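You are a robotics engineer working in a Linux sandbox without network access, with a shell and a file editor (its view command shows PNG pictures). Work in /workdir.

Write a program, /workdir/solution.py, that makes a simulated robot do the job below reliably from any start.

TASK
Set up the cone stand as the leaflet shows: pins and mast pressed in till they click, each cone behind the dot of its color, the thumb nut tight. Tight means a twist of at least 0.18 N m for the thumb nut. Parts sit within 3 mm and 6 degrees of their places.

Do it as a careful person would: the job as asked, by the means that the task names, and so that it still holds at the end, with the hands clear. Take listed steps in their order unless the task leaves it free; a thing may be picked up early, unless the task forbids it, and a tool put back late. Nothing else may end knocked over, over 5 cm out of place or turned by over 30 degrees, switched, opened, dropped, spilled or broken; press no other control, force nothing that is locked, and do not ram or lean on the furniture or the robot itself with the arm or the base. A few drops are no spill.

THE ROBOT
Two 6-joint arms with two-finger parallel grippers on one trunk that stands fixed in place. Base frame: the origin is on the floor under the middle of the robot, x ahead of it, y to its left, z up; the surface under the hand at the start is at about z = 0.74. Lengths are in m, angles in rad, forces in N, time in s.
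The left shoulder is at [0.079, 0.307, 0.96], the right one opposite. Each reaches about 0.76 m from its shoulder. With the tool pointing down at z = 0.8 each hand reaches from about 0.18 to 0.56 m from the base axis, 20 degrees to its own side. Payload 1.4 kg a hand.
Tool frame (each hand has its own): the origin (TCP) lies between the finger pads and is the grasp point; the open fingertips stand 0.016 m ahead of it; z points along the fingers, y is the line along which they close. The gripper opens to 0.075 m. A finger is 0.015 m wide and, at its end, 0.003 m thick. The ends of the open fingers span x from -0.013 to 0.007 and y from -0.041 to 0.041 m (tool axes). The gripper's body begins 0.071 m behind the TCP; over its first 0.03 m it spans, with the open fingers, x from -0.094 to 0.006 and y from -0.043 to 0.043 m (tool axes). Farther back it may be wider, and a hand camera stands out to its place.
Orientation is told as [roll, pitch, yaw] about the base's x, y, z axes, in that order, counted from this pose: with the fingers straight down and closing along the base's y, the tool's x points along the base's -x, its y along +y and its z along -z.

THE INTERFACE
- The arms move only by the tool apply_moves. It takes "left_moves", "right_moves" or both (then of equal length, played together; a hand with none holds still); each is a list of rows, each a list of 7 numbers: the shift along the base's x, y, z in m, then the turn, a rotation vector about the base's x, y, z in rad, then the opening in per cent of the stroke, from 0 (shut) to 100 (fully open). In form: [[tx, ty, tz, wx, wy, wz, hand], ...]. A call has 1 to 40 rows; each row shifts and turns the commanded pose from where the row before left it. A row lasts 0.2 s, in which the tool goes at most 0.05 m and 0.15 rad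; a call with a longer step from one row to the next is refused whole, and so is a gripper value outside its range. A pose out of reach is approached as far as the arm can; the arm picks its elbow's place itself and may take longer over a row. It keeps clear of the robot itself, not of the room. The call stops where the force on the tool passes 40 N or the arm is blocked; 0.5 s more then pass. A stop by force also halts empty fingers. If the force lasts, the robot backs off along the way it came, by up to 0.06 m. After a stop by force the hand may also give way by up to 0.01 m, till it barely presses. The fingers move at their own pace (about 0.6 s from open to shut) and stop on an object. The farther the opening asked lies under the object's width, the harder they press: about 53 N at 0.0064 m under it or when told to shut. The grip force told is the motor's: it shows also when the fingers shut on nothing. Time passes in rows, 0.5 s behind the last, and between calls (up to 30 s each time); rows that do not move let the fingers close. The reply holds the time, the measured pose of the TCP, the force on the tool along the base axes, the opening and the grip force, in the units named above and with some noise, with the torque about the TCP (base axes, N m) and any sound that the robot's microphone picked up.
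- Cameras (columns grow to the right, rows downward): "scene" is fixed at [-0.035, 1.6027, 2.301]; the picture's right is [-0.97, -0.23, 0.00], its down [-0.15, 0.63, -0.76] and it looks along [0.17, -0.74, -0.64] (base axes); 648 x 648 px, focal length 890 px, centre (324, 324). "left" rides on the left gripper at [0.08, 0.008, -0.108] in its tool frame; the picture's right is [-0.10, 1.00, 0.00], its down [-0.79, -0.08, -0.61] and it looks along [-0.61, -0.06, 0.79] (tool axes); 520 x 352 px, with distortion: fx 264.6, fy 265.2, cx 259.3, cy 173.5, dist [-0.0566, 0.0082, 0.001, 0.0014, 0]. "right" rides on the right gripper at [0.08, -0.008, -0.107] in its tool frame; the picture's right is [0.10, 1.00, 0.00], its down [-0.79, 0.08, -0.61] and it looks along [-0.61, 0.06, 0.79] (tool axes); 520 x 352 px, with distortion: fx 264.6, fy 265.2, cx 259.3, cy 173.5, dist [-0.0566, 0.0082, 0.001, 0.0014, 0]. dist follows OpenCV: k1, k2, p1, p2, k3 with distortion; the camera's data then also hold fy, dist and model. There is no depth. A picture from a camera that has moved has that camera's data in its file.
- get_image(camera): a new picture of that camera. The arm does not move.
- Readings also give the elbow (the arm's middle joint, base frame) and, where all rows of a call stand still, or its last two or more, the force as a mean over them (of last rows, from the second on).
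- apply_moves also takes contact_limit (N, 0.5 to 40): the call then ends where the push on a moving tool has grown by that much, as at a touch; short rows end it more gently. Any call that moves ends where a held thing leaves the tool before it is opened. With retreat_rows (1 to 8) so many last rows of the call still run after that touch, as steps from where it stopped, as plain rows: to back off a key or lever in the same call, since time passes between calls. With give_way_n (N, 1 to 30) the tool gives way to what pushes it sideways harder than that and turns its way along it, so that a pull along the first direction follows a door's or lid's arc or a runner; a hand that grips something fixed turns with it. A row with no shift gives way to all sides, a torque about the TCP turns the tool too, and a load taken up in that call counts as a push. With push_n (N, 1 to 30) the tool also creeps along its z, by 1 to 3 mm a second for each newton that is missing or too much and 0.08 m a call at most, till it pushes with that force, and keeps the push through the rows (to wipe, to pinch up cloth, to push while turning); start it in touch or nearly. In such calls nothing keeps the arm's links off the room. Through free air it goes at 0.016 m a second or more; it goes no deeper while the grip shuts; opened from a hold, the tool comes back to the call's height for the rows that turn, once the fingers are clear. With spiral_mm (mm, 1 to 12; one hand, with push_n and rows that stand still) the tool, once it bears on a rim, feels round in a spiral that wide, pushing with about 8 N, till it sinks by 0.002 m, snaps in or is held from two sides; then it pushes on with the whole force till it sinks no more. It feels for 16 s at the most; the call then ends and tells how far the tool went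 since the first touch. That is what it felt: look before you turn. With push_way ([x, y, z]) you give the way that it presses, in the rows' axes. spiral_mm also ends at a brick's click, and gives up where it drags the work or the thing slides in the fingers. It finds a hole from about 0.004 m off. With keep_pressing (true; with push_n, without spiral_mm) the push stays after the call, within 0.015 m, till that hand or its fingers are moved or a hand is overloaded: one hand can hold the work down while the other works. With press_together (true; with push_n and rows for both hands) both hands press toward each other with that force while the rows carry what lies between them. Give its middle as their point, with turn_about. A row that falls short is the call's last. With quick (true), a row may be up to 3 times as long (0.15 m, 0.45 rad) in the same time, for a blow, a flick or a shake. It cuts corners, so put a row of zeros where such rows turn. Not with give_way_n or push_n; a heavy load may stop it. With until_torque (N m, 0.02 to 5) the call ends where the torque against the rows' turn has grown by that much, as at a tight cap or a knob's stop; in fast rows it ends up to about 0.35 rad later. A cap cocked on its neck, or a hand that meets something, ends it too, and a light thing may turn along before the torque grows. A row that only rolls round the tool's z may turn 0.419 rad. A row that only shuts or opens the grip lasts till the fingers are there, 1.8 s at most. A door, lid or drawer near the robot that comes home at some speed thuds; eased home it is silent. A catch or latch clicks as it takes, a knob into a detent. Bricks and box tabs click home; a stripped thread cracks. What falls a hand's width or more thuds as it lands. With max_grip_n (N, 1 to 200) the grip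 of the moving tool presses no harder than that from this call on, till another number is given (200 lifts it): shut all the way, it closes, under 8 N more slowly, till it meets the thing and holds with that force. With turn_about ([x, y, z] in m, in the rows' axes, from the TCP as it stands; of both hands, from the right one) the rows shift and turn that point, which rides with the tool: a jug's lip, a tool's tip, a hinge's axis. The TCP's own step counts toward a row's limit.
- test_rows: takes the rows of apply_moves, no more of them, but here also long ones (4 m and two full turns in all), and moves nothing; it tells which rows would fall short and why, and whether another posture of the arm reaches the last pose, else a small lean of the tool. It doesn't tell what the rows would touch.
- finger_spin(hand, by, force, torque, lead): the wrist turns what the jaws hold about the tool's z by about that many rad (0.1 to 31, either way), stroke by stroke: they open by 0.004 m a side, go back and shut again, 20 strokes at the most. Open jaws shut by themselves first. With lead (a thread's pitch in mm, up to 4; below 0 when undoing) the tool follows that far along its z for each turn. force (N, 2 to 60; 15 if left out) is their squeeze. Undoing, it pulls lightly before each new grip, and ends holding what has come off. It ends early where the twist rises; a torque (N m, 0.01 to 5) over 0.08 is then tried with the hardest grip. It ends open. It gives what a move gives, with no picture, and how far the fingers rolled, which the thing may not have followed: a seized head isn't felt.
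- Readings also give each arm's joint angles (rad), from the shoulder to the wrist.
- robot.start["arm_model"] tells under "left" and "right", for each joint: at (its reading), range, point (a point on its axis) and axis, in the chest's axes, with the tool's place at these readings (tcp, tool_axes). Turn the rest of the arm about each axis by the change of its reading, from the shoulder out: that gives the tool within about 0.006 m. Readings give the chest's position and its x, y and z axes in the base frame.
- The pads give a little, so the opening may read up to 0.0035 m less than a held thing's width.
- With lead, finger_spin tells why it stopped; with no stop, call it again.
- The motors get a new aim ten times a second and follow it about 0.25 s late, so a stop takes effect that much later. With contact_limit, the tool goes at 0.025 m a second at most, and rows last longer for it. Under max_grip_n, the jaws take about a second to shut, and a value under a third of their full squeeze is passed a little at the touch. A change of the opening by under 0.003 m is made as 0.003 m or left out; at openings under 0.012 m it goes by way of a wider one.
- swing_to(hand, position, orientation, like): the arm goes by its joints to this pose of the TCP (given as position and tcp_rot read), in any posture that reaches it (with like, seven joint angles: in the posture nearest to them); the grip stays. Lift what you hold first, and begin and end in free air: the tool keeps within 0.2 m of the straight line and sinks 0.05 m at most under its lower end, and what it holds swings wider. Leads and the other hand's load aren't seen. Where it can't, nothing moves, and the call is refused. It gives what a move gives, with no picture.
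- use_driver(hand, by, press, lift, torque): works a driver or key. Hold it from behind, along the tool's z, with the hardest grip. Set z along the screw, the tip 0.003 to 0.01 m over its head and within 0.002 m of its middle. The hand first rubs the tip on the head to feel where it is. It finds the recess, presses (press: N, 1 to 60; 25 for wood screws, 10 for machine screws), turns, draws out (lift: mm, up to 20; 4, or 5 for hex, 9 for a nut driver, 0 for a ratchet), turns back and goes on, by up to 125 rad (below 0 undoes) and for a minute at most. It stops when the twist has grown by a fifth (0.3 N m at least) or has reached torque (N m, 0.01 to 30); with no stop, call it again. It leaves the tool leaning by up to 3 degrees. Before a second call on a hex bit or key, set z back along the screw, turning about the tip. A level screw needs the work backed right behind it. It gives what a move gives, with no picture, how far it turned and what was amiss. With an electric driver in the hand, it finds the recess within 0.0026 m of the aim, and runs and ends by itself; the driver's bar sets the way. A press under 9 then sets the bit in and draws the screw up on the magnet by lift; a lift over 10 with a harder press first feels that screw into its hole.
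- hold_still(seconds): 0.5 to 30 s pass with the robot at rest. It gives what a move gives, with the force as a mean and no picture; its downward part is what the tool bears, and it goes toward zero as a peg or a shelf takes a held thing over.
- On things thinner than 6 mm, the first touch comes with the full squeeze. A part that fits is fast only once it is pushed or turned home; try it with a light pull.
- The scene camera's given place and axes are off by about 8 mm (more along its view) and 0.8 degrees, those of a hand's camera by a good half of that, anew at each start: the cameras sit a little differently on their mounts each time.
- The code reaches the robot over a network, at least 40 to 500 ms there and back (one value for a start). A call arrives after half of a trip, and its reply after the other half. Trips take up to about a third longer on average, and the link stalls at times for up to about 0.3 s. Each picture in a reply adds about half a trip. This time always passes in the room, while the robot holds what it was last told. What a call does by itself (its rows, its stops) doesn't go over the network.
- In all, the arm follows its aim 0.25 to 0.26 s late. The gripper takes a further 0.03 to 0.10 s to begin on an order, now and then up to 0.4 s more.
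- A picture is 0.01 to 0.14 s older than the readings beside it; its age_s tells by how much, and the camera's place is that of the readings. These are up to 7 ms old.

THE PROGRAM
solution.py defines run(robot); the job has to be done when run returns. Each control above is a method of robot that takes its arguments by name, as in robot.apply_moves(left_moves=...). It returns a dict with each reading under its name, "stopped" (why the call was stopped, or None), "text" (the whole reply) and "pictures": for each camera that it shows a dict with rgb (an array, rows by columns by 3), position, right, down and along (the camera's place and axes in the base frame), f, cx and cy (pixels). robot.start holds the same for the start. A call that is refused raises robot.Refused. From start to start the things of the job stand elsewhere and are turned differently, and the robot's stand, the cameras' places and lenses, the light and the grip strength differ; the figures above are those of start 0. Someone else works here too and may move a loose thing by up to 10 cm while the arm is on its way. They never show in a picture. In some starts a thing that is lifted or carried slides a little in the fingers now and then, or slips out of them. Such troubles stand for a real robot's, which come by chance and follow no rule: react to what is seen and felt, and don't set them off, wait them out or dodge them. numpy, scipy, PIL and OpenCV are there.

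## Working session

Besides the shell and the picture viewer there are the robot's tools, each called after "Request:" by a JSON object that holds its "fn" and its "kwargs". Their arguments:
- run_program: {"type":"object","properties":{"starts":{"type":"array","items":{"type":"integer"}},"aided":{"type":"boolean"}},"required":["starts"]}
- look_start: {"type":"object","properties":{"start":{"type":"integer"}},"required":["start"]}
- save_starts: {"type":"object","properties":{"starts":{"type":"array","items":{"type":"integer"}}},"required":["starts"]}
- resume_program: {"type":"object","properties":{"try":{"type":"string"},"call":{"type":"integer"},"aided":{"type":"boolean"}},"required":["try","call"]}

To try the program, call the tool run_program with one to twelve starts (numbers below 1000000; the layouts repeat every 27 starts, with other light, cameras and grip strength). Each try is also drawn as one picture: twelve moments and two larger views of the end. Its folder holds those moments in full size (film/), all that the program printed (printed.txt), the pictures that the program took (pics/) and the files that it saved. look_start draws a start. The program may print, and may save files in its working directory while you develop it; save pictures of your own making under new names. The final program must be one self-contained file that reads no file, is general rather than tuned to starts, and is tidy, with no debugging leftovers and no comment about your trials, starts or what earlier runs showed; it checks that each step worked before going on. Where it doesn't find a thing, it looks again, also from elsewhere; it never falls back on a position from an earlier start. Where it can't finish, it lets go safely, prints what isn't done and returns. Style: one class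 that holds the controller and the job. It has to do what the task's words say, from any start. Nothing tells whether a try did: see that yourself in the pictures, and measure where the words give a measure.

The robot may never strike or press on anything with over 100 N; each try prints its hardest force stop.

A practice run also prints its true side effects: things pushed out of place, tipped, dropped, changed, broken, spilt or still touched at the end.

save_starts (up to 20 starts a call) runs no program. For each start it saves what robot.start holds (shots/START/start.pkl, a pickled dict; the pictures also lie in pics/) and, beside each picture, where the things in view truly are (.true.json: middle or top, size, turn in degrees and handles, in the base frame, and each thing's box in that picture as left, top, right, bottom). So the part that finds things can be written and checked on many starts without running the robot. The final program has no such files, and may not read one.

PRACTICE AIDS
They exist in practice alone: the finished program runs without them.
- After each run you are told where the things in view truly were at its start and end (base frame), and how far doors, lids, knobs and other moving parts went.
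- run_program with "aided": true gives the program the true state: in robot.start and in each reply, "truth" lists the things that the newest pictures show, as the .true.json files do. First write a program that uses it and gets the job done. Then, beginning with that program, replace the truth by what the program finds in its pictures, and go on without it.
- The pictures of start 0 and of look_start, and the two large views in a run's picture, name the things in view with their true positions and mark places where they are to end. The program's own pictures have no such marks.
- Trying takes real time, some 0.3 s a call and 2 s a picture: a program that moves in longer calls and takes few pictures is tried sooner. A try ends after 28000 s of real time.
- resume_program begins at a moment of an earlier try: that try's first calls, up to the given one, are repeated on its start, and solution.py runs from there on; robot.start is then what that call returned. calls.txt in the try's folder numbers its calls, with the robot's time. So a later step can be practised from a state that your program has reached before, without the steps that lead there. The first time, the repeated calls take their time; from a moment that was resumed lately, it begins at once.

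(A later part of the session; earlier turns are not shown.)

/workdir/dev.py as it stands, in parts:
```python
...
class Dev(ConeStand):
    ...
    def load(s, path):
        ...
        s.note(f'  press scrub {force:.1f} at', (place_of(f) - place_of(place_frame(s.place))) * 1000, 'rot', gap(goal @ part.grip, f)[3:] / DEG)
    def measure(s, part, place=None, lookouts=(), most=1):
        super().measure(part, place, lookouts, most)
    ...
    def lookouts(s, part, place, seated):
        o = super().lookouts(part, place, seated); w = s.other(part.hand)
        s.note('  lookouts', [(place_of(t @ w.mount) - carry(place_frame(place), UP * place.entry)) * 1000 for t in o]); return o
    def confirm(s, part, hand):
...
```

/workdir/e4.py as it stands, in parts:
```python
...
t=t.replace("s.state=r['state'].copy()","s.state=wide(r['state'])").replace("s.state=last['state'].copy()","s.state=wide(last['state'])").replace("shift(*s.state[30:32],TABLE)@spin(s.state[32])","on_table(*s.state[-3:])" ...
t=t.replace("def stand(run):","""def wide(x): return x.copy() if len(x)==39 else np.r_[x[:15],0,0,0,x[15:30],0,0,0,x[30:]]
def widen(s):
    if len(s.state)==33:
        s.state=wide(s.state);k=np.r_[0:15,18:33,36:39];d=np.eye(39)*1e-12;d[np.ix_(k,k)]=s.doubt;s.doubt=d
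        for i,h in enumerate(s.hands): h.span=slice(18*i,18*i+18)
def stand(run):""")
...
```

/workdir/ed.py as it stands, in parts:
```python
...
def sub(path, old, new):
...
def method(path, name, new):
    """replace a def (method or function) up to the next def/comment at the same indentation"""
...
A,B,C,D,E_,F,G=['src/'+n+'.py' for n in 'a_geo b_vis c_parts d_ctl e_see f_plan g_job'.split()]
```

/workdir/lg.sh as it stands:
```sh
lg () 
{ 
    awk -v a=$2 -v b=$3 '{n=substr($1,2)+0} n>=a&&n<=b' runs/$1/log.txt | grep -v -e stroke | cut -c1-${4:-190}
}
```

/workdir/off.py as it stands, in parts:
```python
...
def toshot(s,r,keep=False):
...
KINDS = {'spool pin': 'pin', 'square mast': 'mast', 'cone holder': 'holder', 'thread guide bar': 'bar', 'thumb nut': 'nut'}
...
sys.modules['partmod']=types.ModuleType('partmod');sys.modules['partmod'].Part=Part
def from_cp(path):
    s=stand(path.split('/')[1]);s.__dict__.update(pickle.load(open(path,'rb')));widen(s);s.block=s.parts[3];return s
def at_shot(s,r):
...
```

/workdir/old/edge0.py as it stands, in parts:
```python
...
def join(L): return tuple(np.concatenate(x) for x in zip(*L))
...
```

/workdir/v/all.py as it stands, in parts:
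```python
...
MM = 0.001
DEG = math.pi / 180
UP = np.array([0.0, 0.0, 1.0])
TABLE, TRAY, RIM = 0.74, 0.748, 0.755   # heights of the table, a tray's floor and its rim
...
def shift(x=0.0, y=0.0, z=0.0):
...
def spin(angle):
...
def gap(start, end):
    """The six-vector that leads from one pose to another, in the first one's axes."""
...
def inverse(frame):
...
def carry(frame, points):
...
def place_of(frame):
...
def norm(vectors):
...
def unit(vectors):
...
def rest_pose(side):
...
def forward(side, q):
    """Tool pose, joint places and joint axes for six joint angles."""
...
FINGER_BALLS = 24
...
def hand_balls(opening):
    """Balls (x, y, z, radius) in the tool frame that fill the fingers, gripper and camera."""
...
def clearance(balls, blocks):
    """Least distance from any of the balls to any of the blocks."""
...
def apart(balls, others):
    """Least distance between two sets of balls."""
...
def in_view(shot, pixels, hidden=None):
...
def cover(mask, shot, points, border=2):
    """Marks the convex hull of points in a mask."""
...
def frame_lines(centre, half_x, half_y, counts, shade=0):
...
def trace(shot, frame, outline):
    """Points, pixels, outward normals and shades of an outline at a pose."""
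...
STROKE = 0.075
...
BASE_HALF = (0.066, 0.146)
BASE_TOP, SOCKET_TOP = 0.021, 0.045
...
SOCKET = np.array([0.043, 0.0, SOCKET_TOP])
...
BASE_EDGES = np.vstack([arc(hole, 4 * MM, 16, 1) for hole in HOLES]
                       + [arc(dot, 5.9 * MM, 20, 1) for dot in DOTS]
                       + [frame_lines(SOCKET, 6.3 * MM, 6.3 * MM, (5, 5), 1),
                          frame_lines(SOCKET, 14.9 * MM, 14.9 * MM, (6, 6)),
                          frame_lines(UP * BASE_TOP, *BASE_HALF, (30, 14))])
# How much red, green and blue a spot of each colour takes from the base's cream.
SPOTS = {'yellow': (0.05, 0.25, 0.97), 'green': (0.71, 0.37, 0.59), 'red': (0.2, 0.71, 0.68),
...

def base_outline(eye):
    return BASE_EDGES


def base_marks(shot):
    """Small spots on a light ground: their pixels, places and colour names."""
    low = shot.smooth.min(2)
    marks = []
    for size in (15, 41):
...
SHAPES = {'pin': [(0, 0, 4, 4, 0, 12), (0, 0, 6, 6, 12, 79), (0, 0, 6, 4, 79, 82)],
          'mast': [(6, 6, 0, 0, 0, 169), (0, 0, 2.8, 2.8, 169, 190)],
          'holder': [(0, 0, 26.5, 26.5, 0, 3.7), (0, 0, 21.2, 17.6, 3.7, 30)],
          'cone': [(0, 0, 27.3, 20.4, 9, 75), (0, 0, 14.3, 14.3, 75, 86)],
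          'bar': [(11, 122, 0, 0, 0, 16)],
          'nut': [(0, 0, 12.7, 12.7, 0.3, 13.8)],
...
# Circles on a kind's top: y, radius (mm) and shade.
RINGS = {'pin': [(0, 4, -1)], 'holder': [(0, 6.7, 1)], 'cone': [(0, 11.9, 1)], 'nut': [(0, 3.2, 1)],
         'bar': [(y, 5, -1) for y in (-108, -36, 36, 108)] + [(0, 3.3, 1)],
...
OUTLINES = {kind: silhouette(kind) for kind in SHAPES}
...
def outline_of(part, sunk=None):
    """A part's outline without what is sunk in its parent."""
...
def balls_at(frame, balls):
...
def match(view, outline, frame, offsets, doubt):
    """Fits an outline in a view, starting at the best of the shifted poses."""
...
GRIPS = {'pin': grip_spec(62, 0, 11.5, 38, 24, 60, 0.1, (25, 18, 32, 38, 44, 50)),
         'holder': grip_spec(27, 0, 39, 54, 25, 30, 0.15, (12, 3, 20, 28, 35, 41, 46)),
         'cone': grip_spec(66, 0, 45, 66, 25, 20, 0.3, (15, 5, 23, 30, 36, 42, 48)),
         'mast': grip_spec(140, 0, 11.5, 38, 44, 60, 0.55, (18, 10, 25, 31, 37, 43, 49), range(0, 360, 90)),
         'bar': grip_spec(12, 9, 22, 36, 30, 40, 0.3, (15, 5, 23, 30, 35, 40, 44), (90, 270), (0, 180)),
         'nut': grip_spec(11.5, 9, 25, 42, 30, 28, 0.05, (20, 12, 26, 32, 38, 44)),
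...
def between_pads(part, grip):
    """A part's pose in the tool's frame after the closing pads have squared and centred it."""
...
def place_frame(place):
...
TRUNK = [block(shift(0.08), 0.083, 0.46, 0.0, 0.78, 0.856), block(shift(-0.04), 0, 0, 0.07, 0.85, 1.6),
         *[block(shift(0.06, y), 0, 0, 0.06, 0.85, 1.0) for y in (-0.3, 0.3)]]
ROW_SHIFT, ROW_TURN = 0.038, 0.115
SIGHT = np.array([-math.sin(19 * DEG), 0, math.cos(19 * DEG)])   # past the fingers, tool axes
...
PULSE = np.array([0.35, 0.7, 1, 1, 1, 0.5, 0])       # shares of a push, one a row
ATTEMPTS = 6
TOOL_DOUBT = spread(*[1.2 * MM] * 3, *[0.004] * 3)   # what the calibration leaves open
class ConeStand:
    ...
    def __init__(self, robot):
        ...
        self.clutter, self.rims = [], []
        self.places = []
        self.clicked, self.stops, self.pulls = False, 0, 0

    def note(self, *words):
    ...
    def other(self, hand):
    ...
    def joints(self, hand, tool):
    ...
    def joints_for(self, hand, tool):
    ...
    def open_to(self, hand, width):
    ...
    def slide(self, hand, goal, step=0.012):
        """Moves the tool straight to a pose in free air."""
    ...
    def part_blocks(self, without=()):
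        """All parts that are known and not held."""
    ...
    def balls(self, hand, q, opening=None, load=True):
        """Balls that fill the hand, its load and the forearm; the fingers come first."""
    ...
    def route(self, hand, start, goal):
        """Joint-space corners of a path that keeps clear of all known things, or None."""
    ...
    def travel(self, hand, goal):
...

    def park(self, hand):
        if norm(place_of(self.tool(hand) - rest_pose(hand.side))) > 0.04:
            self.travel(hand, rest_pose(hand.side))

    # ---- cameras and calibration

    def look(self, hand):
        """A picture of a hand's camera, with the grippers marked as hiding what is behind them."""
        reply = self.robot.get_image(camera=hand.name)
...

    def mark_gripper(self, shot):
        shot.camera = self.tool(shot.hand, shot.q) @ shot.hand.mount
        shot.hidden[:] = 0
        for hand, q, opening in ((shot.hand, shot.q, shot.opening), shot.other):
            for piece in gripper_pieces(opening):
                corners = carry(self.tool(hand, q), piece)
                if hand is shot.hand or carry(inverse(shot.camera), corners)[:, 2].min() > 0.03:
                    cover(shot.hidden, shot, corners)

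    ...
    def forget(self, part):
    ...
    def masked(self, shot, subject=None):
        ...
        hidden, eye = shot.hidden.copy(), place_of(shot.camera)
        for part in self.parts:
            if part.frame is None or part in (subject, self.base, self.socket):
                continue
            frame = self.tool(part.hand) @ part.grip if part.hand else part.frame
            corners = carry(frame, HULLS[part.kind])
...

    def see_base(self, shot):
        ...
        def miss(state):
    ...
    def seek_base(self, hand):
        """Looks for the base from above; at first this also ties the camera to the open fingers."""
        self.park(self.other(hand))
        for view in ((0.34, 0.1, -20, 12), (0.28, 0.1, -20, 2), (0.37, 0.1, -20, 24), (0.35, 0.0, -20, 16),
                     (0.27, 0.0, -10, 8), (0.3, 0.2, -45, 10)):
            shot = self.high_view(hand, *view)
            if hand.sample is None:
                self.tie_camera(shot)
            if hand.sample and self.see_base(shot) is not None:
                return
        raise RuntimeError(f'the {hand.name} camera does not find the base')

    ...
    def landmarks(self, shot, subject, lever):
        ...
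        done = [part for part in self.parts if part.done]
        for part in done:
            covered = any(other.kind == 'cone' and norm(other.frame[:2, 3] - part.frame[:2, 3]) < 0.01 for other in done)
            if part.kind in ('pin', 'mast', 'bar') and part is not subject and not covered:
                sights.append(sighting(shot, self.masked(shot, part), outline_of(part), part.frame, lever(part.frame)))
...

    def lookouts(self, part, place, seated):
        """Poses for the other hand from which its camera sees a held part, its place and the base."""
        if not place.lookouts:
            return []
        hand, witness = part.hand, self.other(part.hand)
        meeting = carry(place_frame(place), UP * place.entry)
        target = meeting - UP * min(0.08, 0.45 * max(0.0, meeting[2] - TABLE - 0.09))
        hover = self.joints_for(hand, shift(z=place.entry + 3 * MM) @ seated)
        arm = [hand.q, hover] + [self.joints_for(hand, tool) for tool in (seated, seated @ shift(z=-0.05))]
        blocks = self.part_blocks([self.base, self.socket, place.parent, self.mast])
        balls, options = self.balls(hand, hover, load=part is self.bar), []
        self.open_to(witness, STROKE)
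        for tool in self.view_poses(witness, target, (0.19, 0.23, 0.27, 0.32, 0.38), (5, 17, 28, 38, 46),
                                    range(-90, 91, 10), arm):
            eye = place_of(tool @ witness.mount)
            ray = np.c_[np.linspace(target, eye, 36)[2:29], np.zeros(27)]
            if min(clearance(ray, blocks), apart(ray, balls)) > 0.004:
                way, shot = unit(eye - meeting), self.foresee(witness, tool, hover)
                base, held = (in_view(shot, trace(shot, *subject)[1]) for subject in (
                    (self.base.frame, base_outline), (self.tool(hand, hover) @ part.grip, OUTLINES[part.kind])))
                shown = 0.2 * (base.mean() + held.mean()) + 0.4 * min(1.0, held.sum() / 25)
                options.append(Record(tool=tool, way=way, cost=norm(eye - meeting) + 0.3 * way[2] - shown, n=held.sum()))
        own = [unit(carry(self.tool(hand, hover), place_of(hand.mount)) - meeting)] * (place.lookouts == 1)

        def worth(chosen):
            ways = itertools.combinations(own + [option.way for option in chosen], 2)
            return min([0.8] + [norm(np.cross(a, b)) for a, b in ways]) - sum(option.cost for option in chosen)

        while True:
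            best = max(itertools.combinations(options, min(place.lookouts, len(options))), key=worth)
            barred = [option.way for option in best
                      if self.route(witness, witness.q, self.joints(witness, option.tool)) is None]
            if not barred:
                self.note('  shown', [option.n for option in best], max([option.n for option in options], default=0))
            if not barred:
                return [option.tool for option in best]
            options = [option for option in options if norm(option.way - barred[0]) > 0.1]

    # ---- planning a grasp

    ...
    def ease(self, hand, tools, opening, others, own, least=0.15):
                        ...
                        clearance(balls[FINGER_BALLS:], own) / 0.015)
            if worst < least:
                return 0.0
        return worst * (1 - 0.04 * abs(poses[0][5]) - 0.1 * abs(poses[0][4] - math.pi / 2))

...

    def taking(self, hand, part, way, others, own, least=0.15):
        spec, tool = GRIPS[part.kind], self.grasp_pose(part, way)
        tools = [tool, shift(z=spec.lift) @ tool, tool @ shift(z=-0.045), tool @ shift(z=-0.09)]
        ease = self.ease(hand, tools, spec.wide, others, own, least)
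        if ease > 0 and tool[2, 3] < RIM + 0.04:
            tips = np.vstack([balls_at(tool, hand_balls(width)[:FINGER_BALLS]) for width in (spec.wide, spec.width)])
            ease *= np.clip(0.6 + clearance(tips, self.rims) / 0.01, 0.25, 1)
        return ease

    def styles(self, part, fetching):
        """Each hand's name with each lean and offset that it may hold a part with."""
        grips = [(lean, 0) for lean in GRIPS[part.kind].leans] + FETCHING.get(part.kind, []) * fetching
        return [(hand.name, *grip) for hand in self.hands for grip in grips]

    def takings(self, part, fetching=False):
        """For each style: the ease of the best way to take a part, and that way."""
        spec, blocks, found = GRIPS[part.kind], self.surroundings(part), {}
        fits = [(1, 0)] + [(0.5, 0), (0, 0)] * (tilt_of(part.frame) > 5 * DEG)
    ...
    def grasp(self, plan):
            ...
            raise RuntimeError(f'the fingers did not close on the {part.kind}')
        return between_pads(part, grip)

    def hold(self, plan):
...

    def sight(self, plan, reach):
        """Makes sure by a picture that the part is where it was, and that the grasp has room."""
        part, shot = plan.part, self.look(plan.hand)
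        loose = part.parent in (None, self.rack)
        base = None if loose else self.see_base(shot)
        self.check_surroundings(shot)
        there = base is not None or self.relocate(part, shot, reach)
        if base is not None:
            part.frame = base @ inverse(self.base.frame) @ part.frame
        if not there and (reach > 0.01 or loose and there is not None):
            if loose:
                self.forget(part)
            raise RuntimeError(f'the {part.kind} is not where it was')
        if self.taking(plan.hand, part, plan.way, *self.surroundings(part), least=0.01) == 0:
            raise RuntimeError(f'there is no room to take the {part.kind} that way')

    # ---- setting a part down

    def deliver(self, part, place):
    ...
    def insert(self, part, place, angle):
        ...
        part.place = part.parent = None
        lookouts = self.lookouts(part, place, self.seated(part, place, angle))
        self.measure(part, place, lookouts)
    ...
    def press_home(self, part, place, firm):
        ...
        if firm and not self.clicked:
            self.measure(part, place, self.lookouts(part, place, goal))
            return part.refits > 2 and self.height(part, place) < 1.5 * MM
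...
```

View /workdir/v/a.png

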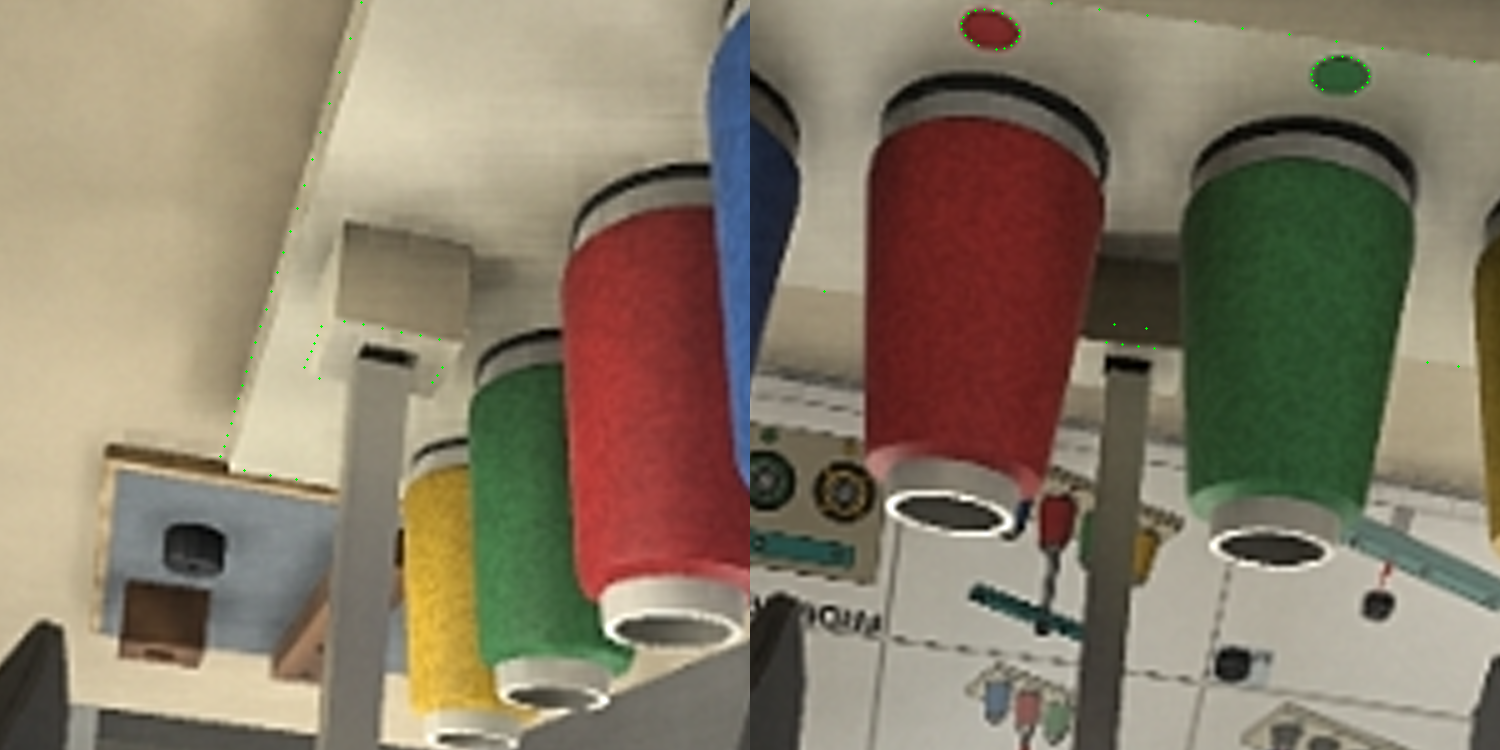

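```bash
cd /workdir && cat > e12.py <<'EOF'
from ed import *
# ambiguous base edges, socket as landmark
sub(B,'''                          frame_lines(SOCKET, 14.9 * MM, 14.9 * MM, (6, 6)),
                          frame_lines(UP * BASE_TOP, *BASE_HALF, (30, 14))])
''','''                          frame_lines(SOCKET, 14.9 * MM, 14.9 * MM, (6, 6))])
BASE_RIM = frame_lines(UP * BASE_TOP, *BASE_HALF, (30, 14))
''')
method(B,'base_outline','''
def base_outline(eye):
    """The base's marks and upper edges, but for those that lie close to a lower edge as seen from an eye."""
    way = eye - BASE_RIM[:, :3]
    out = (way * np.cross(BASE_RIM[:, 3:6], UP)).sum(1)
    side = BASE_TOP * out / np.hypot(out, way[:, 2]) / norm(way)
    return np.vstack([BASE_EDGES, BASE_RIM[(side < 0.0015) | (side > 0.02)]])
''')
sub(E_,'''        for part in done:
            covered''','''        for part in [self.socket] + done:
            covered''')
sub(E_,"if part.kind in ('pin', 'mast', 'bar') and part is not subject","if part.kind in ('socket', 'pin', 'mast', 'bar') and part is not subject")
# the chest hides things
sub(D,'''ROW_SHIFT, ROW_TURN''','''CHEST = np.array(list(itertools.product(np.linspace(0, 0.165, 12), np.linspace(-0.46, 0.46, 47), (0.78, 0.858))))
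ROW_SHIFT, ROW_TURN''')
sub(D,'''        shot.hidden[:] = 0
''','''        shot.hidden[:] = 0
        ahead = carry(inverse(shot.camera), CHEST)[:, 2] > 0.01
        if ahead.any():
            cover(shot.hidden, shot, CHEST[ahead])
''')
sub(D,"with the grippers marked as hiding","with the chest and the grippers marked as hiding")
# the base hides loose parts
sub(D,'''        for part in self.parts:
            if part.frame is None or part in (subject, self.base, self.socket):
                continue
''','''        loose = subject is not None and subject is not self.socket and not subject.hand and subject.parent in (None, self.rack)
        for part in self.parts:
            if part.frame is None or part is subject or part in (self.base, self.socket) and not loose:
                continue
''')
sub(D,"loose = subject is not None and subject is not self.socket and not subject.hand","loose = subject is not None and not subject.hand")
# failed grasps, the robot's own rule
sub(D,"        self.places = []\n","        self.places = []\n        self.failures = []            # hands and poses of grasps that have failed\n")
sub(F,'''            if worst < least:
                return 0.0
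''','''            if balls[0, 0] < 0.33:    # the robot keeps off its own body by its readings
                worst = min(worst, clearance(balls_at(forward(hand.side, q)[0], hand_balls(opening)), TRUNK) / 0.015 - 0.4)
            if worst < least:
                return 0.0
''')
method(F,'taking','''
    def taking(self, hand, part, way, others, own, least=0.15):
        """The ease of a grasp; it is less near a tray's rim, out of the camera's sight, or like one that failed."""
        spec, tool = GRIPS[part.kind], self.grasp_pose(part, way)
        tools = [tool, shift(z=spec.lift) @ tool, tool @ shift(z=-0.045), tool @ shift(z=-0.09)]
        ease = self.ease(hand, tools, spec.wide, others, own, least)
        if ease == 0:
            return ease
        if tool[2, 3] < RIM + 0.04:
            tips = np.vstack([balls_at(tool, hand_balls(width)[:FINGER_BALLS]) for width in (spec.wide, spec.width)])
            ease *= np.clip(0.6 + clearance(tips, self.rims) / 0.01, 0.25, 1)
        ray = np.linspace(place_of(tools[2] @ hand.mount), place_of(tool), 12)
        if clearance(np.c_[ray, np.zeros(12)], TRUNK) < 0.005:
            ease *= 0.4
        misses = [gap(failed, tool) for other, failed in self.failures if other is hand]
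        return ease * 0.3 ** sum(norm(miss[:3]) < 0.02 and norm(miss[3:]) < 12 * DEG for miss in misses)
''')
sub(G,'''        self.park(self.other(hand))
        self.open_to(hand, spec.wide)
        self.travel(hand, self.grasp_pose(part, plan.way) @ shift(z=-0.09))
        for back in (0.04, 0.0):
            self.sight(plan, 0.012)
            self.slide(hand, self.grasp_pose(part, plan.way) @ shift(z=-back))
        self.sight(plan, 0.005)
''','''        self.failures.append((hand, self.grasp_pose(part, plan.way)))
        self.park(self.other(hand))
        self.open_to(hand, spec.wide)
        self.travel(hand, self.grasp_pose(part, plan.way) @ shift(z=-0.09))
        seen = False
        for back in (0.04, 0.0):
            seen |= self.sight(plan, 0.012)
            if not seen and back == 0:
                self.forget(part)
                raise RuntimeError(f'the {part.kind} does not show ahead of the fingers')
            self.slide(hand, self.grasp_pose(part, plan.way) @ shift(z=-back))
        self.sight(plan, 0.005)
''')
sub(G,'''        return between_pads(part, grip)
''','''        self.failures.pop()
        return between_pads(part, grip)
''')
sub(G,'''            if not seen and back == 0:
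                self.forget(part)
''','''            if not seen and back == 0:
''')
method(G,'sight','''
    def sight(self, plan, reach):
        """Makes sure by a picture that the part has not moved and the grasp has room; tells whether the part shows."""
        part, shot = plan.part, self.look(plan.hand)
        loose = part.parent in (None, self.rack)
        base = None if loose else self.see_base(shot)
        self.check_surroundings(shot)
        there = base is not None or self.relocate(part, shot, reach)
        if base is not None:
            part.frame = base @ inverse(self.base.frame) @ part.frame
        if there is False and (loose or reach > 0.01):
            if loose:
                self.forget(part)
            raise RuntimeError(f'the {part.kind} is not where it was')
        if self.taking(plan.hand, part, plan.way, *self.surroundings(part), least=0.01) == 0:
            raise RuntimeError(f'there is no room to take the {part.kind} that way')
        return bool(there)
''')
sub(D,"ATTEMPTS = 6","ATTEMPTS = 8")
EOF
python3 e12.py && sed -i "s/def from_cp(path):/def from_cp(path):  # noqa/" off.py && python3 t40.py 030_start53 "(604,606,607)"; python3 t40.py 030_start53 "(655,657,658)";  . lg.sh; lg 030_start30 193 232 170
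```

```text
base None
base [-0.6  0.5  0.8  0.2  0.2  0.1]
base None
[0.8198198198198198, 0.9230769230769231, 0.6193548387096774] [ 0.9  0.6 27.1] [(29, 34), (33, 47), (113, 120), (9, 9), (20, 24), (8, 10)]
base [-0.   0.5  1.   0.2  0.2  0.1]
base None
base None
[0.945054945054945, 0.8899082568807339, 0.7741935483870968] [ 1.7 -0.1 27.3] [(101, 109), (5, 5), (28, 34), (29, 47), (18, 19), (8, 8)]
[193 t330] confirm pin [0.96, 0.65] [-0.6  0.3  1.   0.2  0.4 -0.1]
[193 t330]   placed True ERR [-1. -0.  0.] tilt 0.0/1
[193 t330] checkpoint 04_pin call 193 cpu 71
[193 t330] GRASP pin  right az 60 lean 32 follow 1 roll 0 past 0 ease 0.91 [380.6 152.9 748.4] yaw -8.7 tilt 0.2
[197 t342]   fit sight pin 0.86 d [ 5.9  8.6 -1.6] z 746.9 tilt 0.3
[199 t344]   fit sight pin 0.64 d [11.3 11.9  0.1] z 746.9 tilt 0.5
[201 t346]   fit sight pin 0.56 d [-2.3 -3.3 -0.6] z 746.4 tilt 0.3
[204 t349] TROUBLE RuntimeError('the fingers did not close on the pin') ['fit_next:2241', 'take:1881', 'hold:1873', 'grasp:2390', 'grasp:1868']
[204 t349] recover
[212 t365] GRASP pin  right az 60 lean 32 follow 1 roll 0 past 0 ease 0.91 [395.6 170.1 746.4] yaw -8.7 tilt 0.3
[216 t376]   fit sight pin 0.79 d [-2.3 -4.3 -0.6] z 745.7 tilt 0.8
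[218 t378]   fit sight pin 0.68 d [5.2 6.8 1.3] z 747.0 tilt 0.9
[220 t379]   fit sight pin 0.60 d [-1.3 -0.7 -0.4] z 746.6 tilt 0.5
[222 t382] TROUBLE RuntimeError('the fingers did not close on the pin') ['fit_next:2241', 'take:1881', 'hold:1873', 'grasp:2390', 'grasp:1868']
[222 t382] recover
[230 t398] GRASP pin  right az 60 lean 32 follow 1 roll 0 past 0 ease 0.87 [397.2 171.9 746.6] yaw -8.7 tilt 0.5
```

```bash
cd /workdir && cat > e13.py <<'EOF'
from ed import *
method(E_,'lookouts','''
    def lookouts(self, part, place, seated):
        """Poses for the other hand from which its camera sees a held part, its place and the base; and their worth."""
        if not place.lookouts:
            return [], math.inf
        hand, witness = part.hand, self.other(part.hand)
        meeting = carry(place_frame(place), UP * place.entry)
        target = meeting - UP * min(0.08, 0.45 * max(0.0, meeting[2] - TABLE - 0.09))
        hover = self.joints_for(hand, shift(z=place.entry + 3 * MM) @ seated)
        arm = [hover] + [q for tool in (shift(z=place.entry + 0.035) @ seated, seated, seated @ shift(z=-0.05))
                         if (q := self.joints(hand, tool)) is not None]
        blocks = self.part_blocks([self.base, self.socket, place.parent, self.mast])
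        balls, options = self.balls(hand, hover, load=part is self.bar), []
        for tool in self.view_poses(witness, target, (0.19, 0.23, 0.27, 0.32, 0.38), (5, 17, 28, 38, 46),
                                    range(-90, 91, 10), arm):
            eye = place_of(tool @ witness.mount)
            ray = np.c_[np.linspace(target, eye, 36)[2:29], np.zeros(27)]
            if min(clearance(ray, blocks), apart(ray, balls)) > 0.004:
                way, shot = unit(eye - meeting), self.foresee(witness, tool, hover)
                base, held = (in_view(shot, trace(shot, *subject)[1]) for subject in (
                    (self.base.frame, base_outline), (self.tool(hand, hover) @ part.grip, OUTLINES[part.kind])))
                shown = 0.2 * (base.mean() + held.mean()) + 0.4 * min(1.0, held.sum() / 25)
                options.append(Record(tool=tool, way=way, cost=norm(eye - meeting) + 0.3 * way[2] - shown))
        own = [carry(self.tool(hand, hover), place_of(hand.mount)) - meeting] * (place.lookouts == 1)

        def worth(chosen):
            ways = [math.atan2(way[1], way[0]) for way in own + [option.way for option in chosen]]
            if len(ways) < 2:
                return -1.0
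            return min(0.8, abs(math.sin(ways[0] - ways[1]))) - np.mean([option.cost for option in chosen]) * len(chosen) ** 0.5

        while True:
            best = max(itertools.combinations(options, min(place.lookouts, len(options))), key=worth)
            barred = [option.way for option in best
                      if self.route(witness, witness.q, self.joints(witness, option.tool)) is None]
            if not barred:
                return [option.tool for option in best], worth(best)
            options = [option for option in options if norm(option.way - barred[0]) > 0.1]
''')
sub(E_,'''            if len(ways) < 2:
                return -1.0
            return min(0.8, abs(math.sin(ways[0] - ways[1]))) - np.mean([option.cost for option in chosen]) * len(chosen) ** 0.5
''','''            crossing = abs(math.sin(ways[0] - ways[1])) if len(ways) == 2 else 0.0
            return min(0.8, crossing) - sum(option.cost for option in chosen)
''')
method(D,'park','''
    def park(self, hand):
        """Takes a hand out of the way, and opens it if it is empty."""
        if norm(place_of(self.tool(hand) - rest_pose(hand.side))) > 0.04:
            self.travel(hand, rest_pose(hand.side))
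        if hand.load is None and hand.order < 100:
            self.open_to(hand, STROKE)
''')
sub(G,"lookouts = self.lookouts(part, place, self.seated(part, place, angle))","lookouts, _ = self.lookouts(part, place, self.seated(part, place, angle))")
sub(G,"self.measure(part, place, self.lookouts(part, place, goal))","self.measure(part, place, self.lookouts(part, place, goal)[0])")
sub('dev.py',"for t in o]); return o","for t in o[0]], round(o[1], 2)); return o")
EOF
python3 e13.py && cat > t41.py <<'EOF'
from off import *
# worth of lookouts by turn, at the first measure of each delivery
for run in sorted(glob.glob('runs/'+sys.argv[1])):
    L=pickle.load(open(run+'/log.pkl','rb'))['shots'];s=from_cp(sorted(glob.glob(run+'/cp_*'))[-1]);seen=set()
    log=open(run+'/log.txt').read().split('\n')
    for l in log:
        m=re.match(r'\[(\d+) t\d+\] DELIVER (\w+) (base|bar|mast) \[([^\]]*)',l)
        if not m or m[2] not in sys.argv[2]: continue
        r=[r for r in L if r['n']<=int(m[1])][-1];s.state=r['state']
        for h in s.hands: h.load=None;h.opening=.075;h.q=s.joints(h,rest_pose(h.side))
        for p,d in zip(s.parts,r['parts']):
            p.frame,p.seat,p.grip,p.done=d['frame'],d['seat'],d['grip'],d['done'];p.parent=None if d['parent'] is None else s.parts[d['parent']];p.hand=d['hand'] and s.hands[d['hand']=='right']
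            if p.hand: p.hand.load=part=p;p.hand.q=r['q'];p.hand.opening=r['opening']
        place=min((p for p in s.places if p.kind==m[2]),key=lambda p:norm(place_of(place_frame(p))*1000-np.array(m[4].split(),float)))
        e=s.settings(part.hand,part,part.grip,place);out=[];t=time.time()
        for a in sorted(e):
            if e[a]>.5*max(e.values()) and (a%30==0 or e[a]==max(e.values())): out.append(f"{a}:{e[a]:.2f}{'*'*(e[a]==max(e.values()))}/{s.lookouts(part,place,s.seated(part,place,a*DEG))[1]:.2f}")
        print(run[14:],m[1],m[2],part.hand.name[0],*out,f'{(time.time()-t)/len(out):.1f}s',flush=True)
EOF
sed -i 's/(base|bar|mast) /(base|bar|mast) /' t41.py; python3 t41.py '030_*' 'nut mast bar' & python3 t41.py '030_start[24]7' 'pin holder cone' > v/o1.txt;  python3 t41.py '030_start4[26]' 'pin' >> v/o1.txt; wait; cat v/o1.txt
```

```text
Traceback (most recent call last):
  File "/workdir/t41.py", line 17, in <module>
    if e[a]>.5*max(e.values()) and (a%30==0 or e[a]==max(e.values())): out.append(f"{a}:{e[a]:.2f}{'*'*(e[a]==max(e.values()))}/{s.lookouts(part,place,s.seated(part,place,a*DEG))[1]:.2f}")
                                                                                                   ~~~^^~~~~~~~~~~~~~~~~~~~~~~
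TypeError: can't multiply sequence by non-int of type 'numpy.bool'
Traceback (most recent call last):
  File "/workdir/t41.py", line 17, in <module>
    if e[a]>.5*max(e.values()) and (a%30==0 or e[a]==max(e.values())): out.append(f"{a}:{e[a]:.2f}{'*'*(e[a]==max(e.values()))}/{s.lookouts(part,place,s.seated(part,place,a*DEG))[1]:.2f}")
                                                                                                   ~~~^^~~~~~~~~~~~~~~~~~~~~~~
TypeError: can't multiply sequence by non-int of type 'numpy.bool'
Traceback (most recent call last):
  File "/workdir/t41.py", line 17, in <module>
    if e[a]>.5*max(e.values()) and (a%30==0 or e[a]==max(e.values())): out.append(f"{a}:{e[a]:.2f}{'*'*(e[a]==max(e.values()))}/{s.lookouts(part,place,s.seated(part,place,a*DEG))[1]:.2f}")
                                                                                                   ~~~^^~~~~~~~~~~~~~~~~~~~~~~
TypeError: can't multiply sequence by non-int of type 'numpy.bool'
```

```bash
cd /workdir && sed -i "s/'\*'\*(e/'*'*int(e/" t41.py; python3 t41.py '030_*' 'nut mast bar' & python3 t41.py '030_start[24]7' 'pin holder cone' > v/o1.txt;  python3 t41.py '030_start4[26]' 'pin' >> v/o1.txt; wait; cat v/o1.txt
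```

```text
27 594 mast l 0:0.91/1.06 270:0.91*/1.30 0.9s
27 721 bar r 180:0.84*/1.27 0.4s
27 761 nut l 210:0.67/0.67 240:1.00*/0.70 270:0.72/0.71 0.4s
28 548 mast l 270:0.92*/1.20 0.9s
28 606 bar r 180:0.91*/1.24 0.5s
28 641 nut l 210:0.95/0.74 240:0.99*/0.77 270:0.84/0.72 0.6s
30 571 mast l 0:0.90*/1.06 270:0.75/1.30 0.8s
30 638 bar r 0:0.91*/1.24 0.5s
30 673 nut l 210:0.61/0.67 240:0.99*/0.71 270:0.72/0.72 0.5s
33 480 mast l 0:0.95*/1.28 270:0.76/1.29 0.6s
33 536 bar r 0:0.81*/1.23 0.6s
33 580 nut l 210:0.82/0.68 240:0.97*/0.70 270:0.75/0.73 0.5s
35 530 mast l 0:0.97*/1.16 270:0.75/1.15 0.7s
35 587 bar r 0:0.89*/1.20 1.0s
35 626 nut l 210:0.96/0.67 240:0.99*/0.70 270:0.96/0.73 0.5s
40 587 mast l 0:0.92*/0.91 270:0.86/1.30 0.7s
40 630 bar r 0:0.40*/1.18 0.5s
40 673 nut l 210:0.60/0.68 240:0.99*/0.71 270:0.82/0.72 0.5s
42 401 mast l 0:0.90*/1.22 270:0.81/1.31 0.9s
42 647 bar r 180:0.91*/1.24 0.5s
42 686 nut l 210:0.53/0.61 240:0.92*/0.63 270:0.60/0.60 0.6s
46 694 mast l 0:0.93*/0.91 270:0.88/1.27 0.6s
46 749 bar r 180:0.45*/1.19 0.5s
46 791 nut l 210:0.55/0.68 240:0.90*/0.71 270:0.69/0.75 0.4s
48 557 mast l 0:0.94*/1.05 270:0.91/1.29 0.6s
48 622 bar l 0:0.92*/1.17 0.6s
48 671 nut l 210:0.97/0.68 240:0.99*/0.69 270:0.96/0.69 0.4s
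53 533 mast l 0:0.93*/1.29 270:0.92/1.30 0.8s
27 116 pin l 0:0.95/1.04 270:0.77/0.94 300:0.97/1.02 315:0.99*/1.04 330:0.99/1.04 0.9s
27 156 pin l 0:0.93/1.02 30:0.90/1.03 240:0.91/1.02 270:0.94/0.95 300:0.98/1.00 315:1.00*/1.00 330:0.97/1.01 0.8s
27 195 pin l 0:0.96/0.98 30:0.92/0.99 60:0.89/0.99 240:0.89/0.98 270:0.92/0.94 300:0.95/0.95 330:0.99*/0.98 0.8s
27 301 pin r 0:0.95/0.98 30:0.91/0.95 60:0.88/0.89 240:0.59/0.74 270:0.90/0.99 300:0.94/1.00 330:1.00*/0.99 0.8s
27 343 holder l 150:0.82/0.95 180:0.94/0.95 210:0.97/0.97 225:0.99*/0.98 240:0.89/0.98 270:0.85/0.97 300:0.84/0.97 330:0.80/0.96 0.8s
27 374 holder l 120:0.72/0.90 150:0.92/0.86 180:0.95/0.89 210:0.98/0.94 240:0.99*/0.94 270:0.96/0.91 300:0.93/0.91 330:0.90/0.87 0.6s
27 407 holder r 120:0.90/0.98 150:0.80/0.98 180:0.96/0.98 210:0.85/0.99 225:0.98*/0.99 240:0.96/0.99 270:0.92/0.97 300:0.90/0.98 0.4s
27 437 holder r 0:0.89/0.94 30:0.93/0.85 60:0.87/0.85 210:0.55/0.85 240:0.93/0.86 270:0.86/0.90 300:0.98/0.91 315:0.99*/0.93 330:0.97/0.91 0.5s
27 467 cone r 0:0.96/1.09 30:0.93/1.04 60:0.88/1.06 240:0.91/1.06 270:0.93/1.09 300:0.97/1.10 330:1.00*/1.09 0.4s
27 497 cone r 0:0.94/1.05 30:0.85/0.99 210:0.91/1.00 330:0.90/1.07 345:0.96*/1.06 0.4s
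27 526 cone r 0:0.91/1.03 15:0.95*/1.01 30:0.93/1.00 60:0.80/1.00 240:0.91/1.00 0.3s
27 558 cone r 0:0.92/0.92 30:0.73/0.89 210:0.92/0.89 240:0.58/0.95 330:0.79/0.98 345:0.94*/0.97 0.3s
42 109 pin l 300:0.89/1.04 315:0.99*/1.04 330:0.98/1.05 0.5s
42 165 pin l 0:0.55/1.05 270:0.76/0.95 300:0.99*/1.05 330:0.94/1.05 0.5s
42 200 pin l 0:0.93/1.02 30:0.90/1.03 240:0.91/1.00 270:0.94/0.95 300:0.98/1.03 315:1.00*/1.04 330:0.97/1.03 0.5s
42 235 pin l 0:0.96/0.98 30:0.92/0.99 60:0.89/0.93 240:0.89/0.99 270:0.92/0.94 300:0.95/0.98 330:0.99*/0.98 0.5s
46 209 pin l 0:0.78/1.05 300:0.96/1.05 330:0.99*/1.04 0.5s
46 257 pin l 0:0.95/1.05 30:0.92/1.04 270:0.92/0.94 300:0.96/1.00 330:1.00*/1.05 0.4s
46 315 pin l 0:0.94/1.03 30:0.91/1.04 60:0.57/1.03 240:0.90/1.03 270:0.93/0.95 300:0.97/1.03 315:0.99*/1.04 330:0.98/1.02 0.4s
46 358 pin l 0:0.95/1.00 30:0.92/1.01 60:0.89/0.98 240:0.89/0.97 270:0.92/0.96 300:0.96/0.99 330:1.00*/0.99 0.5sTraceback (most recent call last):
  File "/workdir/t41.py", line 18, in <module>
    print(run[14:],m[1],m[2],part.hand.name[0],*out,f'{(time.time()-t)/len(out):.1f}s',flush=True)
                                                       ~~~~~~~~~~~~~~~^~~~~~~~~
ZeroDivisionError: float division by zero
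```

```bash
cd /workdir && . lg.sh; lg 030_start42 673 790 150 | grep -v "wide\|swing" | head -48; MASK=1 python3 vw.py "030_start42:range(692,699) 030_start33:range(586,592)" 3 60 7 4
```

```text
[673 t1208] confirm bar [0.89, 0.84] [ 0.3 -0.1 -0.1  0.1 -0.1 -0.1]
[673 t1208]   placed True ERR [-0.  -0.2  0. ] tilt 0.0/0
[673 t1208] checkpoint 18_nut call 673 cpu 208
[673 t1208] GRASP nut  left az 75 lean 38 follow 1 roll 0 past 0 ease 0.78 [595.8 171.  744.2] yaw -90.1 tilt 1.9
[677 t1221]   fit sight nut 1.00 d [-3.  -8.9  1.3] z 745.5 tilt 1.3
[679 t1223]   fit sight nut 0.96 d [-1.8  0.9  1.1] z 746.6 tilt 1.1
[681 t1225]   fit sight nut 0.78 d [-0.7  1.5  0.7] z 747.3 tilt 1.5
[684 t1230]   shut 24.8
[686 t1232] measure nut [0.91] marks 0/0 grip [-0.7 -2.   0.1 -0.8  0.5  0.1]
[686 t1232] DELIVER nut bar [450.2 -81.8 939. ] yaw 0.6 tilt 0.0
[688 t1238]   shown [np.int64(6)] 8
[688 t1238]   lookouts [array([ -50.2, -263.6,  119.8])]
[691 t1243] measure nut [0.79] marks 594/673 grip [-0.4  0.1  1.2  3.2 -0.1  0.2]
[691 t1243]     at [ 0.3  0.8 50. ] ERR [-3.1  4.8  2.9] tilt 3.4/1
[697 t1253] measure nut [0.84] marks 615/705 grip [ 2.8 -1.2 -0.9 -2.3 -0.8 -0.6]
[697 t1253]     at [-0.5 -2.1 14.7] ERR [-3.2  3.6  2.6] tilt 2.1/4
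[700 t1256] measure nut [0.84] marks 609/699 grip [-0.3  0.3  0.6 -1.1  0.4  0.7]
[700 t1256]     at [ 0.5 -0.4 14.6] ERR [-3.4  4.2  2.5] tilt 1.2/2
[701 t1259]   press 0 w0.0 aim 6.6 at [ 0.6 -0.5 14.9] rot [ 1.1 -0.3  0.3] F [ 5.2 -5.5  3.9]
[702 t1261]   press 2 w0.8 aim 6.9 at [ 0.6 -1.2 13.6] rot [ 0.7 -0.1 -0.4] F [-6.7  5.9  0.5]
[704 t1261] measure nut [0.91] marks 615/708 grip [-1.2 -0.4  1.4 -0.5  0.9  1.2]
[704 t1261]     at [ 0.8 -0.  15. ] ERR [-3.3  4.7  1.9] tilt 0.8/0
[709 t1268] measure nut [0.91] marks 616/706 grip [ 0.  -0.2 -1.1 -0.4  0.7  1. ]
[709 t1268]     at [-0.7  0.  15.2] ERR [-3.8  5.7  2.1] tilt 0.8/1
[710 t1270]   press 0 w0.0 aim 7.2 at [ 0.5 -0.9 14.8] rot [ 0.6 -0.2 -0.1] F [ 6.1 -6.3  5.8]
[711 t1272]   press 2 w0.8 aim 6.8 at [ 0.9 -0.6 13.3] rot [ 0.9  0.  -0.1] F [-1.   0.3  5.3]
[713 t1272] measure nut [0.86] marks 603/701 grip [ 0.2 -0.1  1.8 -0.4  0.4  0.7]
[713 t1272]     at [ 0.8 -0.7 15.1] ERR [-3.3  6.   2. ] tilt 0.7/1
[717 t1277] measure nut [0.86] marks 609/703 grip [ 0.   0.5 -1.1 -0.5 -0.7 -2.7]
[717 t1277]     at [-0.2 -0.5 15. ] ERR [-3.   5.3  1.9] tilt 1.1/2
[722 t1285] measure nut [0.76] marks 626/720 grip [-0.7  0.1  0.3  0.3  1.1  1.1]
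[722 t1285]     at [ 1.   0.6 14.9] ERR [-3.2  5.3  1.8] tilt 1.4/1
[723 t1288]   press 0 w0.0 aim 6.9 at [ 2.  -1.2 14.4] rot [ 1.  -0.2  0.2] F [ 0.8 -1.2  4.7]
[724 t1289]   press 2 w0.8 aim 6.4 at [ 2.6 -1.9 14.6] rot [ 1.5 -0.2 -0.1] F [-0.3 -0.5  5. ]
[726 t1289] measure nut [0.98] marks 626/728 grip [-0.5 -0.5  0.  -2.4 -0.4  1.2]
[726 t1289]     at [ 2.4 -1.3 14.6] ERR [-3.4  5.6  2.5] tilt 1.1/3
[732 t1299] measure nut [0.91] marks 627/722 grip [ 1.5 -1.8 -0.6 -1.8 -0.4 -2.1]
[732 t1299]     at [-1.9  0.7 15. ] ERR [-4.6  5.3  1.9] tilt 2.0/2
[735 t1302] measure nut [0.98] marks 639/737 grip [-0.7  0.3  1.  -0.5  0.  -3.1]
[735 t1302]     at [ 2.   0.6 14.7] ERR [-5.   5.4  1.6] tilt 0.6/1
[738 t1306] measure nut [0.98] marks 670/758 grip [ 0.2 -1.  -0.2 -0.7  0.1 -5.7]
[738 t1306]     at [ 0.  -0.  14.8] ERR [-4.9  5.6  1.7] tilt 0.8/0
[743 t1314] measure nut [0.91] marks 669/793 grip [ 0.2 -0.3 -0.9 -0.5  0.  -1.1]
[743 t1314]     at [ 0.6  0.7 14.7] ERR [-5.4  5.4  1.6] tilt 0.4/0
[744 t1316]   press 0 w0.0 aim 6.7 at [ 3.  -3.6 14.4] rot [ 1.  -0.1 -0.3] F [ 5.  -5.7  5.8]
[746 t1316] measure nut [0.84] marks 678/784 grip [-1.9  0.6  0.3 -0.4 -0.3 -0.8]
[746 t1316]     at [ 4.4 -2.2 14.7] ERR [-5.6  4.7  1.6] tilt 0.7/1
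[751 t1324] measure nut [0.82] marks 678/780 grip [ 1.6 -0.6  0.  -0.6  0.1  1.7]
```

View /workdir/v/a.png

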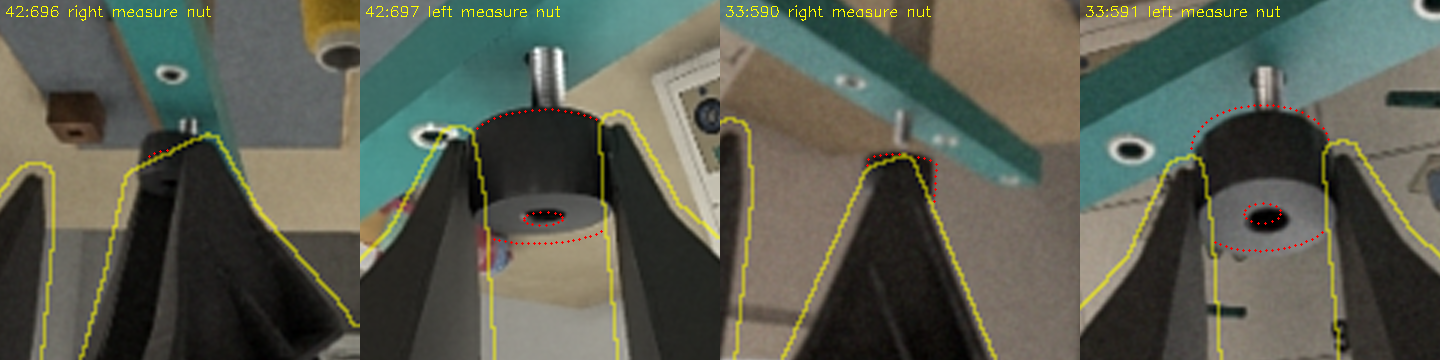

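```bash
cd /workdir && cat > t42.py <<'EOF'
from off import *
# chained replay of the measures of one kind: ERR of each against the truth
kind=sys.argv[2];most=int(sys.argv[3]) if len(sys.argv)>3 else 5
for run in sorted(glob.glob('runs/'+sys.argv[1])):
    L=load(run[5:])['shots'];s=from_cp(sorted(glob.glob(run+'/cp_*'))[-1]);group=[];chain=None;out=[];bt=None
    for r in L:
        b=[t for t in r['truth'] or () if 'stand base' in t['name']]
        if b: bt=shift(*b[0]['centre'][:2],TABLE)@spin((b[0]['yaw']+90)*DEG)
        if r['tag']!='measure '+kind: group=[];chain=None;continue
        group.append(r);held=[d for d in r['parts'] if d['hand']][0]
        if held['hand']!=r['hand']: continue
        if len(out)>=most: break
        at_shot(s,r);part=next(p for p in s.parts if p.hand);s.state=r['state']
        for h in s.hands: h.opening=.075
        shots=[toshot(s,g,True) for g in group]
        for sh in shots: sh.hand.cream=sh.rec['cream']
        if chain: part.hold,part.doubt,part.grip=chain
        if len(shots)>1:
            for sh in shots: s.see_base(sh)
            for sh in shots: s.mark_gripper(sh)
        part.frame=s.tool(part.hand)@part.grip;fit=s.fit_held(part,shots,outline_of(part,-1));part.grip=inverse(s.tool(part.hand))@fit.frame;chain=part.hold,part.doubt,part.grip;group=[]
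        c=[t for t in r['truth'] if KINDS.get(t['name'])==kind]
        if len(shots)>1 and c:
            mid=carry(bt@inverse(s.base.frame)@fit.frame,UP*SHAPES[kind][-1][-1]*MM/2);t=min(c,key=lambda t:norm(mid-t['centre']))
            out.append(' '.join(f'{v:.1f}' for v in (mid-t['centre'])*1000)+' '+'/'.join(f'{x*10:.0f}' for x in fit.shares))
    if out: print(run[14:],' | '.join(out),flush=True)
EOF
python3 t42.py '030_*' nut 5
```

```text
27 -1.2 1.1 0.6 9/8 | -1.0 0.6 0.1 10/8 | -0.6 0.1 0.5 9/8 | 0.6 0.1 -0.6 9/7
28 0.2 -0.3 -0.4 9/7 | 0.7 0.3 -0.1 9/7 | 0.7 0.0 0.1 9/7 | -0.1 0.3 -0.8 9/8
30 -0.1 0.6 -0.0 10/6 | -0.2 -0.3 -0.2 9/6 | -0.2 0.2 0.3 9/6 | 0.2 -0.1 -0.6 9/7
33 0.6 0.1 0.0 10/7 | 0.1 1.0 0.2 10/6 | 0.0 0.2 -0.6 8/7 | 0.4 0.2 -0.5 9/7
35 -1.1 0.6 0.0 9 | -1.0 -0.0 0.3 8 | -0.8 0.7 0.2 8 | -0.3 0.0 -0.2 7 | -0.3 -0.4 -0.1 8
40 0.5 0.7 -0.3 9/9 | 0.4 1.0 -0.5 10/9 | 0.1 0.5 -0.5 10/9
42 -3.1 4.8 2.9 8 | -3.3 3.6 2.7 9 | -3.3 4.2 2.5 8 | -3.2 4.6 1.9 9 | -3.7 5.6 2.0 9
46 0.6 -0.5 0.1 7/8 | -0.0 0.1 0.2 7/8 | 0.1 0.1 -0.4 9/8
48 -0.8 0.2 0.4 8 | -0.5 -0.0 0.4 7 | -0.6 0.1 -0.3 7
```

```bash
cd /workdir && python3 - <<'EOF'
from ed import *
sub(C,"'nut': [(0, 3.2, 1)],","'nut': [(0, 3.2, 1), (0, 12.7, 0)],")
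EOF
python3 t42.py '030_*' nut 5; python3 vw.py "030_start42:[681,686,691] 030_start35:[626,631,637] 030_start48:[671,677]" 4 45 7 4
```

```text
27 -4.4 4.8 2.6 9 | -5.3 5.8 3.0 10 | -4.2 4.5 2.9 9 | -4.1 5.8 2.5 9
28 0.8 -0.1 -2.1 8/8 | 1.5 0.9 -2.1 7/7 | 1.6 0.7 -1.8 6/7 | 0.3 0.9 -0.1 9/6
30 -0.1 0.6 -0.1 10/5 | 0.5 0.2 -2.1 6/9 | 0.5 1.0 -1.6 6/7 | 0.9 0.9 -2.9 6/7
33 0.5 0.2 -0.0 9/9 | -0.0 1.1 0.0 10/8 | -0.2 0.5 -0.5 7/9 | 0.1 0.3 -0.6 9/8
35 -1.6 0.7 0.4 8 | -1.3 -0.0 0.6 8 | -1.1 0.7 0.6 8 | -0.5 0.0 0.2 8 | -0.6 -0.2 0.4 8
40 0.5 1.0 0.1 8/8 | 0.5 1.1 -0.2 9/7 | 0.2 0.6 -0.3 9/8
42 -5.8 7.3 4.0 8 | -5.1 6.0 4.0 8 | -5.1 6.6 3.7 9 | -4.9 6.6 2.8 9 | -5.2 7.3 2.8 9
46 0.4 -0.1 0.4 8/7 | -0.3 0.5 0.8 7/7 | 0.1 0.1 -0.1 9/8
48 -1.3 0.8 1.1 8 | -1.1 0.5 0.7 9 | -0.9 0.6 0.1 9
```

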